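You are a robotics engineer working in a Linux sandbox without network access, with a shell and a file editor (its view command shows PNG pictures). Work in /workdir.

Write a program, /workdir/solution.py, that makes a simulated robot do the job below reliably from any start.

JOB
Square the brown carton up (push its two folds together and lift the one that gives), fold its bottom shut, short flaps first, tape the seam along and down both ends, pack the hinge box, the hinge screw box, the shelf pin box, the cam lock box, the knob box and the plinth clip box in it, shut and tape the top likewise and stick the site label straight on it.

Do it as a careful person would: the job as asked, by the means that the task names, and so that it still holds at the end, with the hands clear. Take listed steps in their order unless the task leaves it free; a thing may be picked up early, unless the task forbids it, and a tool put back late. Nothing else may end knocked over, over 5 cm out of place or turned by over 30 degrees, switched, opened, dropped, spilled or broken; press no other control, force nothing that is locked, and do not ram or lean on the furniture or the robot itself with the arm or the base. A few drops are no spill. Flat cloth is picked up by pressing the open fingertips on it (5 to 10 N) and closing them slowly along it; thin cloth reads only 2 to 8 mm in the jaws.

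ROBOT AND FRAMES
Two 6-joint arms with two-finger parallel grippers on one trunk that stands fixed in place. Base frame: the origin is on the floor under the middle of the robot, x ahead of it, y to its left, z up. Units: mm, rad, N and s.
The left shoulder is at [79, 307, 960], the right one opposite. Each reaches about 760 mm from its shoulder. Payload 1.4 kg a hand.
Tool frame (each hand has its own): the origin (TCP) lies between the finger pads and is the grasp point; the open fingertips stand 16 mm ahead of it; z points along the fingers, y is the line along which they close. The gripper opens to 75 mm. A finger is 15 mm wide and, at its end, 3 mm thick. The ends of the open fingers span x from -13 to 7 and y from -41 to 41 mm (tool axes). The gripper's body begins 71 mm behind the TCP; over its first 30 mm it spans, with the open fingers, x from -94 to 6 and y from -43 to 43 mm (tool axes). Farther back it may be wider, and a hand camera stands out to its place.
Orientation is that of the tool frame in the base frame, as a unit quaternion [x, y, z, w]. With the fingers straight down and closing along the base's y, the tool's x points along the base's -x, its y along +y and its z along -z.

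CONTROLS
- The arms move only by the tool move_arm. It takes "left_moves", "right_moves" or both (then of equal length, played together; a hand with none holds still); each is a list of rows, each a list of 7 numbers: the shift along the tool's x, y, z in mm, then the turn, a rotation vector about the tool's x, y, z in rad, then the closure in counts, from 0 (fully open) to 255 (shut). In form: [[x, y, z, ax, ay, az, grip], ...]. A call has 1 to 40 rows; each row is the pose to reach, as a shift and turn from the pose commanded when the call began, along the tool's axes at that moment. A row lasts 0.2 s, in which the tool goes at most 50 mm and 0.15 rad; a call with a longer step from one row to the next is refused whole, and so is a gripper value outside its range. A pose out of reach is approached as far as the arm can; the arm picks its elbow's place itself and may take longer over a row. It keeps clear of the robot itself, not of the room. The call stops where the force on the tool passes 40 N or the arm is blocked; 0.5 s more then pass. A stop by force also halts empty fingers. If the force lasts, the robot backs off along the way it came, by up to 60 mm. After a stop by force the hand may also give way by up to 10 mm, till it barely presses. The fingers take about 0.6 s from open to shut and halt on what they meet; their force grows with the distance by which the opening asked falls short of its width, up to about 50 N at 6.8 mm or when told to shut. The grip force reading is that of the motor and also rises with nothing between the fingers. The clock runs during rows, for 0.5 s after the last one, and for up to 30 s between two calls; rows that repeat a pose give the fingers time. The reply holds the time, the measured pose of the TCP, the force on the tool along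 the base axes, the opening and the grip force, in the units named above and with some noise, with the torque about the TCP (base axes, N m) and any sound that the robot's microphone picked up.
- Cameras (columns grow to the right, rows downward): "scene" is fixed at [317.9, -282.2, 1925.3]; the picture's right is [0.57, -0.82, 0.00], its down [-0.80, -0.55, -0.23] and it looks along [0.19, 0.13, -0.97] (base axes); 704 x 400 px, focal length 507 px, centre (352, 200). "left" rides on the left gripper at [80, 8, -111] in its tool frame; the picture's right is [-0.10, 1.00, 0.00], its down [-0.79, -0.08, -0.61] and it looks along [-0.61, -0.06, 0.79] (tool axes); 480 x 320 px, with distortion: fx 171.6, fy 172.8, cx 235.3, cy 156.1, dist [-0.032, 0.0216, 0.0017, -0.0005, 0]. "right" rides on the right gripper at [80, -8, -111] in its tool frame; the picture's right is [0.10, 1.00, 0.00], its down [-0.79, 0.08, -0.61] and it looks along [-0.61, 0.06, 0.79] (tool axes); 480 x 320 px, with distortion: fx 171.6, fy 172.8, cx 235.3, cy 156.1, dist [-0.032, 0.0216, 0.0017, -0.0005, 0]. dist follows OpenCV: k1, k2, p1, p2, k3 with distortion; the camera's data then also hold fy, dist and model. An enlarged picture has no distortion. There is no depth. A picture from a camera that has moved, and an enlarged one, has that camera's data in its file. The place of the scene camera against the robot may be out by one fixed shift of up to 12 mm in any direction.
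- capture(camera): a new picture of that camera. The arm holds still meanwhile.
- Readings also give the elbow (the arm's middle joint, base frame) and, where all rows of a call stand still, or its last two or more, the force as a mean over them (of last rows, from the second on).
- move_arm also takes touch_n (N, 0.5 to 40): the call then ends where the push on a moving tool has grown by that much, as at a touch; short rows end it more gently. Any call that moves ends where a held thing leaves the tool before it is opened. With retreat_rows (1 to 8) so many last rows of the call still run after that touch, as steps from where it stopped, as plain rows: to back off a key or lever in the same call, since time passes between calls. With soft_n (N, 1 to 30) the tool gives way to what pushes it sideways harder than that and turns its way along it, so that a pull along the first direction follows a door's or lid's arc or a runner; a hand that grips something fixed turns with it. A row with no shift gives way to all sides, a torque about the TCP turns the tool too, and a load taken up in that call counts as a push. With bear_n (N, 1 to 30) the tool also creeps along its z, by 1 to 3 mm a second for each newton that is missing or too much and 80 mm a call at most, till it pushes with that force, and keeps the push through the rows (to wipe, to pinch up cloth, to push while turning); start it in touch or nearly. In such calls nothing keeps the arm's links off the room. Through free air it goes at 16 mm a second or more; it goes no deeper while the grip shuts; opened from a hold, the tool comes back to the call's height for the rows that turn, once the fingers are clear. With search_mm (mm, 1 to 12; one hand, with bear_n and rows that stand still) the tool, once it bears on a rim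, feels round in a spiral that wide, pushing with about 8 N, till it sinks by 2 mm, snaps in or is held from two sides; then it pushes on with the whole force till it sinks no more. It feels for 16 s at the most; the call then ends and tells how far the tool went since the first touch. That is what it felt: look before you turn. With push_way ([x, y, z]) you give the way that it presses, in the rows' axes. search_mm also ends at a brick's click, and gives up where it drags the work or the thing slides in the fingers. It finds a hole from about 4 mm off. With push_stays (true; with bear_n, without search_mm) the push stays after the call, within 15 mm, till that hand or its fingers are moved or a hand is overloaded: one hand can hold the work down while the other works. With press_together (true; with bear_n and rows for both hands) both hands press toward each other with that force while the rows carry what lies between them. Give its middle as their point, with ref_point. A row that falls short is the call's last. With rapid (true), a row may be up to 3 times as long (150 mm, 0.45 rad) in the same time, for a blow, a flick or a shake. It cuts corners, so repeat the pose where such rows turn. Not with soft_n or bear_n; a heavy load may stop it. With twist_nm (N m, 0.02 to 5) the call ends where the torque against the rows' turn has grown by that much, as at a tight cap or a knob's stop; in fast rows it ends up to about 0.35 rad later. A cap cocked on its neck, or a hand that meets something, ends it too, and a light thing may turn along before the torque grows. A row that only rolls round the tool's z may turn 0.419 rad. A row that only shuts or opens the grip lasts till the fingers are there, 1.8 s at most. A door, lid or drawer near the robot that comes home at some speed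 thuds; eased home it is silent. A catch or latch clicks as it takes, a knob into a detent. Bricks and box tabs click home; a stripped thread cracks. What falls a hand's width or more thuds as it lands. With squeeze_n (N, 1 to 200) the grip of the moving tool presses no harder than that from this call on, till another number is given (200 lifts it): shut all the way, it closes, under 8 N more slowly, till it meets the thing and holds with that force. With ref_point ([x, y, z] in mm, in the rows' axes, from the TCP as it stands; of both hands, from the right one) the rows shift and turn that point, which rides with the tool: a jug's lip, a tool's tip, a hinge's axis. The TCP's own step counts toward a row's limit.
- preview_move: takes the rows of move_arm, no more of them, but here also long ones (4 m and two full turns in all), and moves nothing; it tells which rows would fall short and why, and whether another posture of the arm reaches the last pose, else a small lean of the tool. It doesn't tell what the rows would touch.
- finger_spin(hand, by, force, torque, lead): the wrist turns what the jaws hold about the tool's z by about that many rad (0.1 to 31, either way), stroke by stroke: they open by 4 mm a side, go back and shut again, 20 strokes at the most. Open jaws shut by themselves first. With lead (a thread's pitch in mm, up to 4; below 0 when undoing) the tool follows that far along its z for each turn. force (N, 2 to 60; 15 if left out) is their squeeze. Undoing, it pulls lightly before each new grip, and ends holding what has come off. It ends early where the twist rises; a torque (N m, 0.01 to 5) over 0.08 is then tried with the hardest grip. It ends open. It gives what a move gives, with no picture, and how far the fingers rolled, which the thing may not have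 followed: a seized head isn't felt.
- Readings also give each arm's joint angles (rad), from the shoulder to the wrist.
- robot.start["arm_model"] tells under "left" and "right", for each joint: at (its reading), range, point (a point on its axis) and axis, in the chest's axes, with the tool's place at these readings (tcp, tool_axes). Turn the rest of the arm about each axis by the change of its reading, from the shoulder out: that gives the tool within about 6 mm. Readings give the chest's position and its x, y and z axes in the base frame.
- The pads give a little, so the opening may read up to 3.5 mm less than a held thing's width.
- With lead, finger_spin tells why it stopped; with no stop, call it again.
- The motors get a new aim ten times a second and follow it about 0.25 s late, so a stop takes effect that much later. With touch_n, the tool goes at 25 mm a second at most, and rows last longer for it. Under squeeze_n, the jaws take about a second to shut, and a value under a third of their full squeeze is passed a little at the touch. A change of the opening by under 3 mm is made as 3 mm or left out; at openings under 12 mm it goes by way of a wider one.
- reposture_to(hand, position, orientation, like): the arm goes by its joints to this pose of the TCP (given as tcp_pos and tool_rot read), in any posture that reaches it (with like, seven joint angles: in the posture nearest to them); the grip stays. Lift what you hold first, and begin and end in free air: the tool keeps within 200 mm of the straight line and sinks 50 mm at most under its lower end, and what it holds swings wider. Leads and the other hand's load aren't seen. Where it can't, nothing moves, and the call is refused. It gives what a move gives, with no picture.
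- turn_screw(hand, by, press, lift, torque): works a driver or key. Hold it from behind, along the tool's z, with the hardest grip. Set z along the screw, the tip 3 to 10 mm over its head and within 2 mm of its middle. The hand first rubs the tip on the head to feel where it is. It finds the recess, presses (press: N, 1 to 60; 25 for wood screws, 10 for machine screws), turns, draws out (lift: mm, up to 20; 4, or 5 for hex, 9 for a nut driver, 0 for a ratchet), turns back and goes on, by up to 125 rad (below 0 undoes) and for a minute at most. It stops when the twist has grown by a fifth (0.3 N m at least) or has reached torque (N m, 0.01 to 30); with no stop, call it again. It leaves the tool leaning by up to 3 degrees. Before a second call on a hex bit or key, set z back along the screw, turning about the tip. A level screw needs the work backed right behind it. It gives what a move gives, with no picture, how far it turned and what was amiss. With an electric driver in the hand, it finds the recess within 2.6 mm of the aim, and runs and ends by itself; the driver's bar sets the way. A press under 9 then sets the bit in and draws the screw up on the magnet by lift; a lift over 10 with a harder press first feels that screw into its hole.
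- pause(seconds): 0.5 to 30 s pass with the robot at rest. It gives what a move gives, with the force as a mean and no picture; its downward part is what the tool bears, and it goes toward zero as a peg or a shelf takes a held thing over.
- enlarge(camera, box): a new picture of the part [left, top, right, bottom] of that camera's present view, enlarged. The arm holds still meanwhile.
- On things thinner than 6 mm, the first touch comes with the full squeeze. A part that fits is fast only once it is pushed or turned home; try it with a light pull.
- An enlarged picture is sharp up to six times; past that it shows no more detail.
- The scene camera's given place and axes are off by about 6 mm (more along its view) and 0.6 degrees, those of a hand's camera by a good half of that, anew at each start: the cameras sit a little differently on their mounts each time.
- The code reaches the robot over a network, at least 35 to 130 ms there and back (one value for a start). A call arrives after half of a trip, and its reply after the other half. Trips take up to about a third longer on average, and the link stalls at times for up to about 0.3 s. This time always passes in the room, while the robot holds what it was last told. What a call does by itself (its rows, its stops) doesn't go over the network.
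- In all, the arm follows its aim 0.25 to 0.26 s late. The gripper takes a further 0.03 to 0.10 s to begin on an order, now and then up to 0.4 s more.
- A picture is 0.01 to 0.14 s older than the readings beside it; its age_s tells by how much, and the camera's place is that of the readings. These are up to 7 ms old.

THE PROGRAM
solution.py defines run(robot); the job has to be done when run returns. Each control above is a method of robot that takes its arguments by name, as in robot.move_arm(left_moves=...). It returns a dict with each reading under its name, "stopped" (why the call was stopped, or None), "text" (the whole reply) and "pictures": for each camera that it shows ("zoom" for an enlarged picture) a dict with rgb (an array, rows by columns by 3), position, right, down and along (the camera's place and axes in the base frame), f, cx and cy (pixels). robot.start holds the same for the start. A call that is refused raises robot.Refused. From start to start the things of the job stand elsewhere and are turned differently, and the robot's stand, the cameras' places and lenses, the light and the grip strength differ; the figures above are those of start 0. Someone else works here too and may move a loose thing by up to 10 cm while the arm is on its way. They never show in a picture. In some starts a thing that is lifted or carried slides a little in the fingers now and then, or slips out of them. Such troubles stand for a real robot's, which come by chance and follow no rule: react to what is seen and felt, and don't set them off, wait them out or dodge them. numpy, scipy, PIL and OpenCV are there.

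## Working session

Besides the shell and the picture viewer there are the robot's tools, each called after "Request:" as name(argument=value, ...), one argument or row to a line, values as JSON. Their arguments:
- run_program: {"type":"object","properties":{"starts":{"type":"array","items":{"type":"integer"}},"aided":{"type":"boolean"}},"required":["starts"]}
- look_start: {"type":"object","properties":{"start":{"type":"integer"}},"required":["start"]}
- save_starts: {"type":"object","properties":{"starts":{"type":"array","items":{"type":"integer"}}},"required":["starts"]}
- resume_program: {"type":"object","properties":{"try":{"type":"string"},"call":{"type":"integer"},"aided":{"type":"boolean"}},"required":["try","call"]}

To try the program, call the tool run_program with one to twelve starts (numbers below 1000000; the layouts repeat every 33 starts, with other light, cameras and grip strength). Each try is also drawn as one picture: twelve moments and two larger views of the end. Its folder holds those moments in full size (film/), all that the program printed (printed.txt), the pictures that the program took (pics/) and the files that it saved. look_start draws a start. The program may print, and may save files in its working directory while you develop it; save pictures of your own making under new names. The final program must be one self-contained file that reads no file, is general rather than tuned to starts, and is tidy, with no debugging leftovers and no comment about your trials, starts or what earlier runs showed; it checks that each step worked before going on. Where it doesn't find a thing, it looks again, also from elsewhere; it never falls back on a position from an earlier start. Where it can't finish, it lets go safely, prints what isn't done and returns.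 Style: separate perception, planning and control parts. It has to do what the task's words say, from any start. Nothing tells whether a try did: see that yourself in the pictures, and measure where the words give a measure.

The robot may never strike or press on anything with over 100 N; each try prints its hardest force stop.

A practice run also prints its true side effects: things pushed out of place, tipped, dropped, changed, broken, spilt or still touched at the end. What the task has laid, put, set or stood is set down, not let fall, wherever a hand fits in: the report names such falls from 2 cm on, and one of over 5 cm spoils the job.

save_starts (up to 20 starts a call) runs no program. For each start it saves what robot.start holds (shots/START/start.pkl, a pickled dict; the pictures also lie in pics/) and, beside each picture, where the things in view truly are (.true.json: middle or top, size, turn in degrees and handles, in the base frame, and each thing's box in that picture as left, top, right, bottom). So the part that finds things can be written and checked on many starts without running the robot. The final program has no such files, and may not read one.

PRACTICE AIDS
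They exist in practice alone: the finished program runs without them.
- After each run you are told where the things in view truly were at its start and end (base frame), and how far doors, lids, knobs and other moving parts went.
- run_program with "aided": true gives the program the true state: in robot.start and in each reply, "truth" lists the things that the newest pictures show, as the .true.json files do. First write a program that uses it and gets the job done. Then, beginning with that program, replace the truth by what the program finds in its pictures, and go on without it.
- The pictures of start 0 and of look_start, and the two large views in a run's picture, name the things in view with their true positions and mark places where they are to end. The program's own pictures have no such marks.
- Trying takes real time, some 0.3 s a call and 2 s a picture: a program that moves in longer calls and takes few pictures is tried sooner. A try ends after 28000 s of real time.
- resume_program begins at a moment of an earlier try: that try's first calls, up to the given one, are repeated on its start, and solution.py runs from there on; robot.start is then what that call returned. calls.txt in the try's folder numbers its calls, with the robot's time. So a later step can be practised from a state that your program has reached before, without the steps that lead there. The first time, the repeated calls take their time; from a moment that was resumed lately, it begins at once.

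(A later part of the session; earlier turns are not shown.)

View /tmp/m.png

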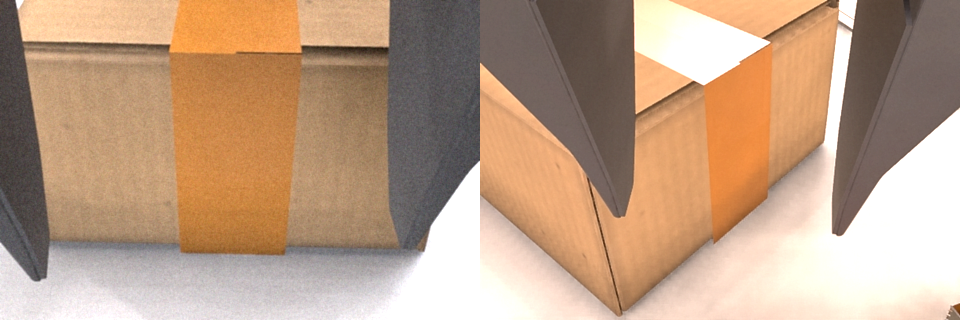

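```bash
cd /workdir/dev && cat ed.py && sed -n '1,110p' d_vision.py
```

```text
class F:
    def __init__(s,n): s.n='/workdir/dev/'+n; s.s=open(s.n).read()
    def __enter__(s): return s
    def __exit__(s,t,*a):
        if t is None: open(s.n,'w').write(s.s)
    def sub(s,a,b,new):
        i=s.s.index(a); j=s.s.index(b,i) if b else len(s.s); s.s=s.s[:i]+new+s.s[j:]
    def rep(s,a,b,n=1):
        assert s.s.count(a)>=1 and (n==0 or s.s.count(a)==n),(s.s.count(a),a); s.s=s.s.replace(a,b)


# ======================================================================================
# Perception: pictures, colours and the fitting of shapes to them
# ======================================================================================

class View:
    """A picture with its camera; white is the colour that the table has in it."""

    def __init__(self, picture, camera="scene", read=None):
        self.camera, self.read = camera, read
        self.rgb = np.ascontiguousarray(picture["rgb"], np.uint8)
        axes = np.column_stack([picture["right"], picture["down"], picture["along"]])
        self.pose = self.told = Pose(picture["position"], Rotation.from_matrix(axes).as_matrix())
        self.f = vec(picture["f"], picture.get("fy", picture["f"]))
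        self.centre = vec(picture["cx"], picture["cy"]) - 0.5
        self.size = vec(self.rgb.shape[1], self.rgb.shape[0])
        self.white = vec(150, 150, 150)
        self.hidden = np.zeros(self.rgb.shape[:2], np.float32)

    def project(self, points):
        local = self.pose.inv() @ points
        return self.centre + self.f * local[..., :2] / np.maximum(local[..., 2:], 10.0)

    def mm_per_pixel(self, points):
        return np.maximum((points - self.pose.p) @ self.pose.R[:, 2], 10.0) / self.f[0]

    def rays(self, pixels):
        flat = (np.asarray(pixels, float) - self.centre) / self.f
        return np.concatenate([flat, np.ones(flat.shape[:-1] + (1,))], -1) @ self.pose.R.T

    def at_height(self, pixels, z):
        rays = self.rays(pixels)
        return self.pose.p + rays * (z - self.pose.p[2]) / rays[..., 2:]

    def box_round(self, points):
        """The part of the picture, in its own proportions, that holds these points."""
        pixels = self.project(np.asarray(points, float))
        low, high = np.clip(pixels.min(0), 0, self.size), np.clip(pixels.max(0), 0, self.size)
        half = self.size / 2 * float(np.clip(((high - low) / self.size).max(), 1 / 6, 1))
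        middle = np.clip((low + high) / 2, half, self.size - half)
        return np.concatenate([middle - half, middle + half]).round()

    def hide(self, parts):
        """Mark as not seen what the hull of each group of balls covers."""
        for balls in parts:
            ahead = balls[(self.pose.inv() @ balls[:, :3])[:, 2] > balls[:, 3]]
            rims = [Pose.aimed(ball[:3], ball[:3] - self.pose.p, self.pose.R[:, 0]) @ ring(ball[3] + 2)
                    for ball in ahead]
            if rims:
                fill_hull(self.hidden, self.project(np.vstack(rims)))

    def tone(self):
        """Redness, blueness and lightness against the table."""
        logs = np.log((cv2.GaussianBlur(self.rgb.astype(np.float32), (0, 0), 0.7) + 8) / (self.white + 8))
        return logs[..., 0] - logs[..., 1], logs[..., 2] - logs[..., 1], logs[..., 1]

    def likeness(self, *colours):
        """From 0 to 1: how much each pixel looks like one of these colours."""
        red, blue, light = self.tone
        found = []
        for colour in colours:
            grey = ramp(np.hypot(red, blue), 0.2, 0.1)
            if colour == "black":
                found.append(grey * ramp(light, -0.5, -0.9))
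            elif colour == "white":
                found.append(grey * ramp(light, 0.0, 0.25))
            else:
                against = (red + 1j * blue) / complex(*COLOURS[colour])
                found.append(ramp(against.real, 0.25, 0.75) * ramp(against.real, 1.9, 1.5)
                             * ramp(np.abs(np.angle(against)), 0.4, 0.2))
        return np.max(found, 0).astype(np.float32)


COLOURS = {"brown": (0.19, -0.26), "blue": (-0.2, 0.34), "red": (0.69, -0.06), "yellow": (0.165, -0.83),
           "green": (-0.245, -0.235), "orange": (0.54, -0.44), "amber": (0.385, -0.67), "scarlet": (0.94, -0.08)}


def ramp(values, none, full):
    return np.clip((values - none) / (full - none), 0, 1)


def fill_hull(image, pixels, value=1.0):
    corners = np.clip(np.round(pixels * 8), -1e5, 1e5).astype(np.int32)
    cv2.fillConvexPoly(image, cv2.convexHull(corners), value, shift=3)


def sample(image, pixels, outside=0.0):
    """The image's values at a table of pixel places."""
    pixels = np.asarray(pixels, np.float32)
    return cv2.remap(image, pixels[..., 0], pixels[..., 1], cv2.INTER_LINEAR, borderValue=outside)


def plane_grid(frame, half, step):
    """Points of a frame's xy plane: rows follow y and columns x."""
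    x, y = np.meshgrid(*(np.arange(-round(h / step), round(h / step) + 1) * step for h in half))
    return frame @ np.stack([x, y, np.zeros_like(x)], -1)


def layers(solids):
    """Convex solids cut into a few level layers: the height of each, and the outlines in it."""
    clouds = [np.vstack([(solid[:, None] * share + solid * (1 - share)).reshape(-1, 3) for share in (0, 0.2, 0.4)])
              for solid in solids]
    low, high = np.vstack(solids)[:, 2].min() - 0.1, np.vstack(solids)[:, 2].max() + 0.1
    bounds = np.linspace(low, high, 1 + int(np.clip((high - low) / 12, 1, 6)))
    for bottom, top in zip(bounds, bounds[1:]):
        parts = [cloud[(cloud[:, 2] >= bottom) & (cloud[:, 2] <= top), :2] for cloud in clouds]
        yield (bottom + top) / 2, [cv2.convexHull(part.astype(np.float32))[:, 0] for part in parts if len(part)]
```

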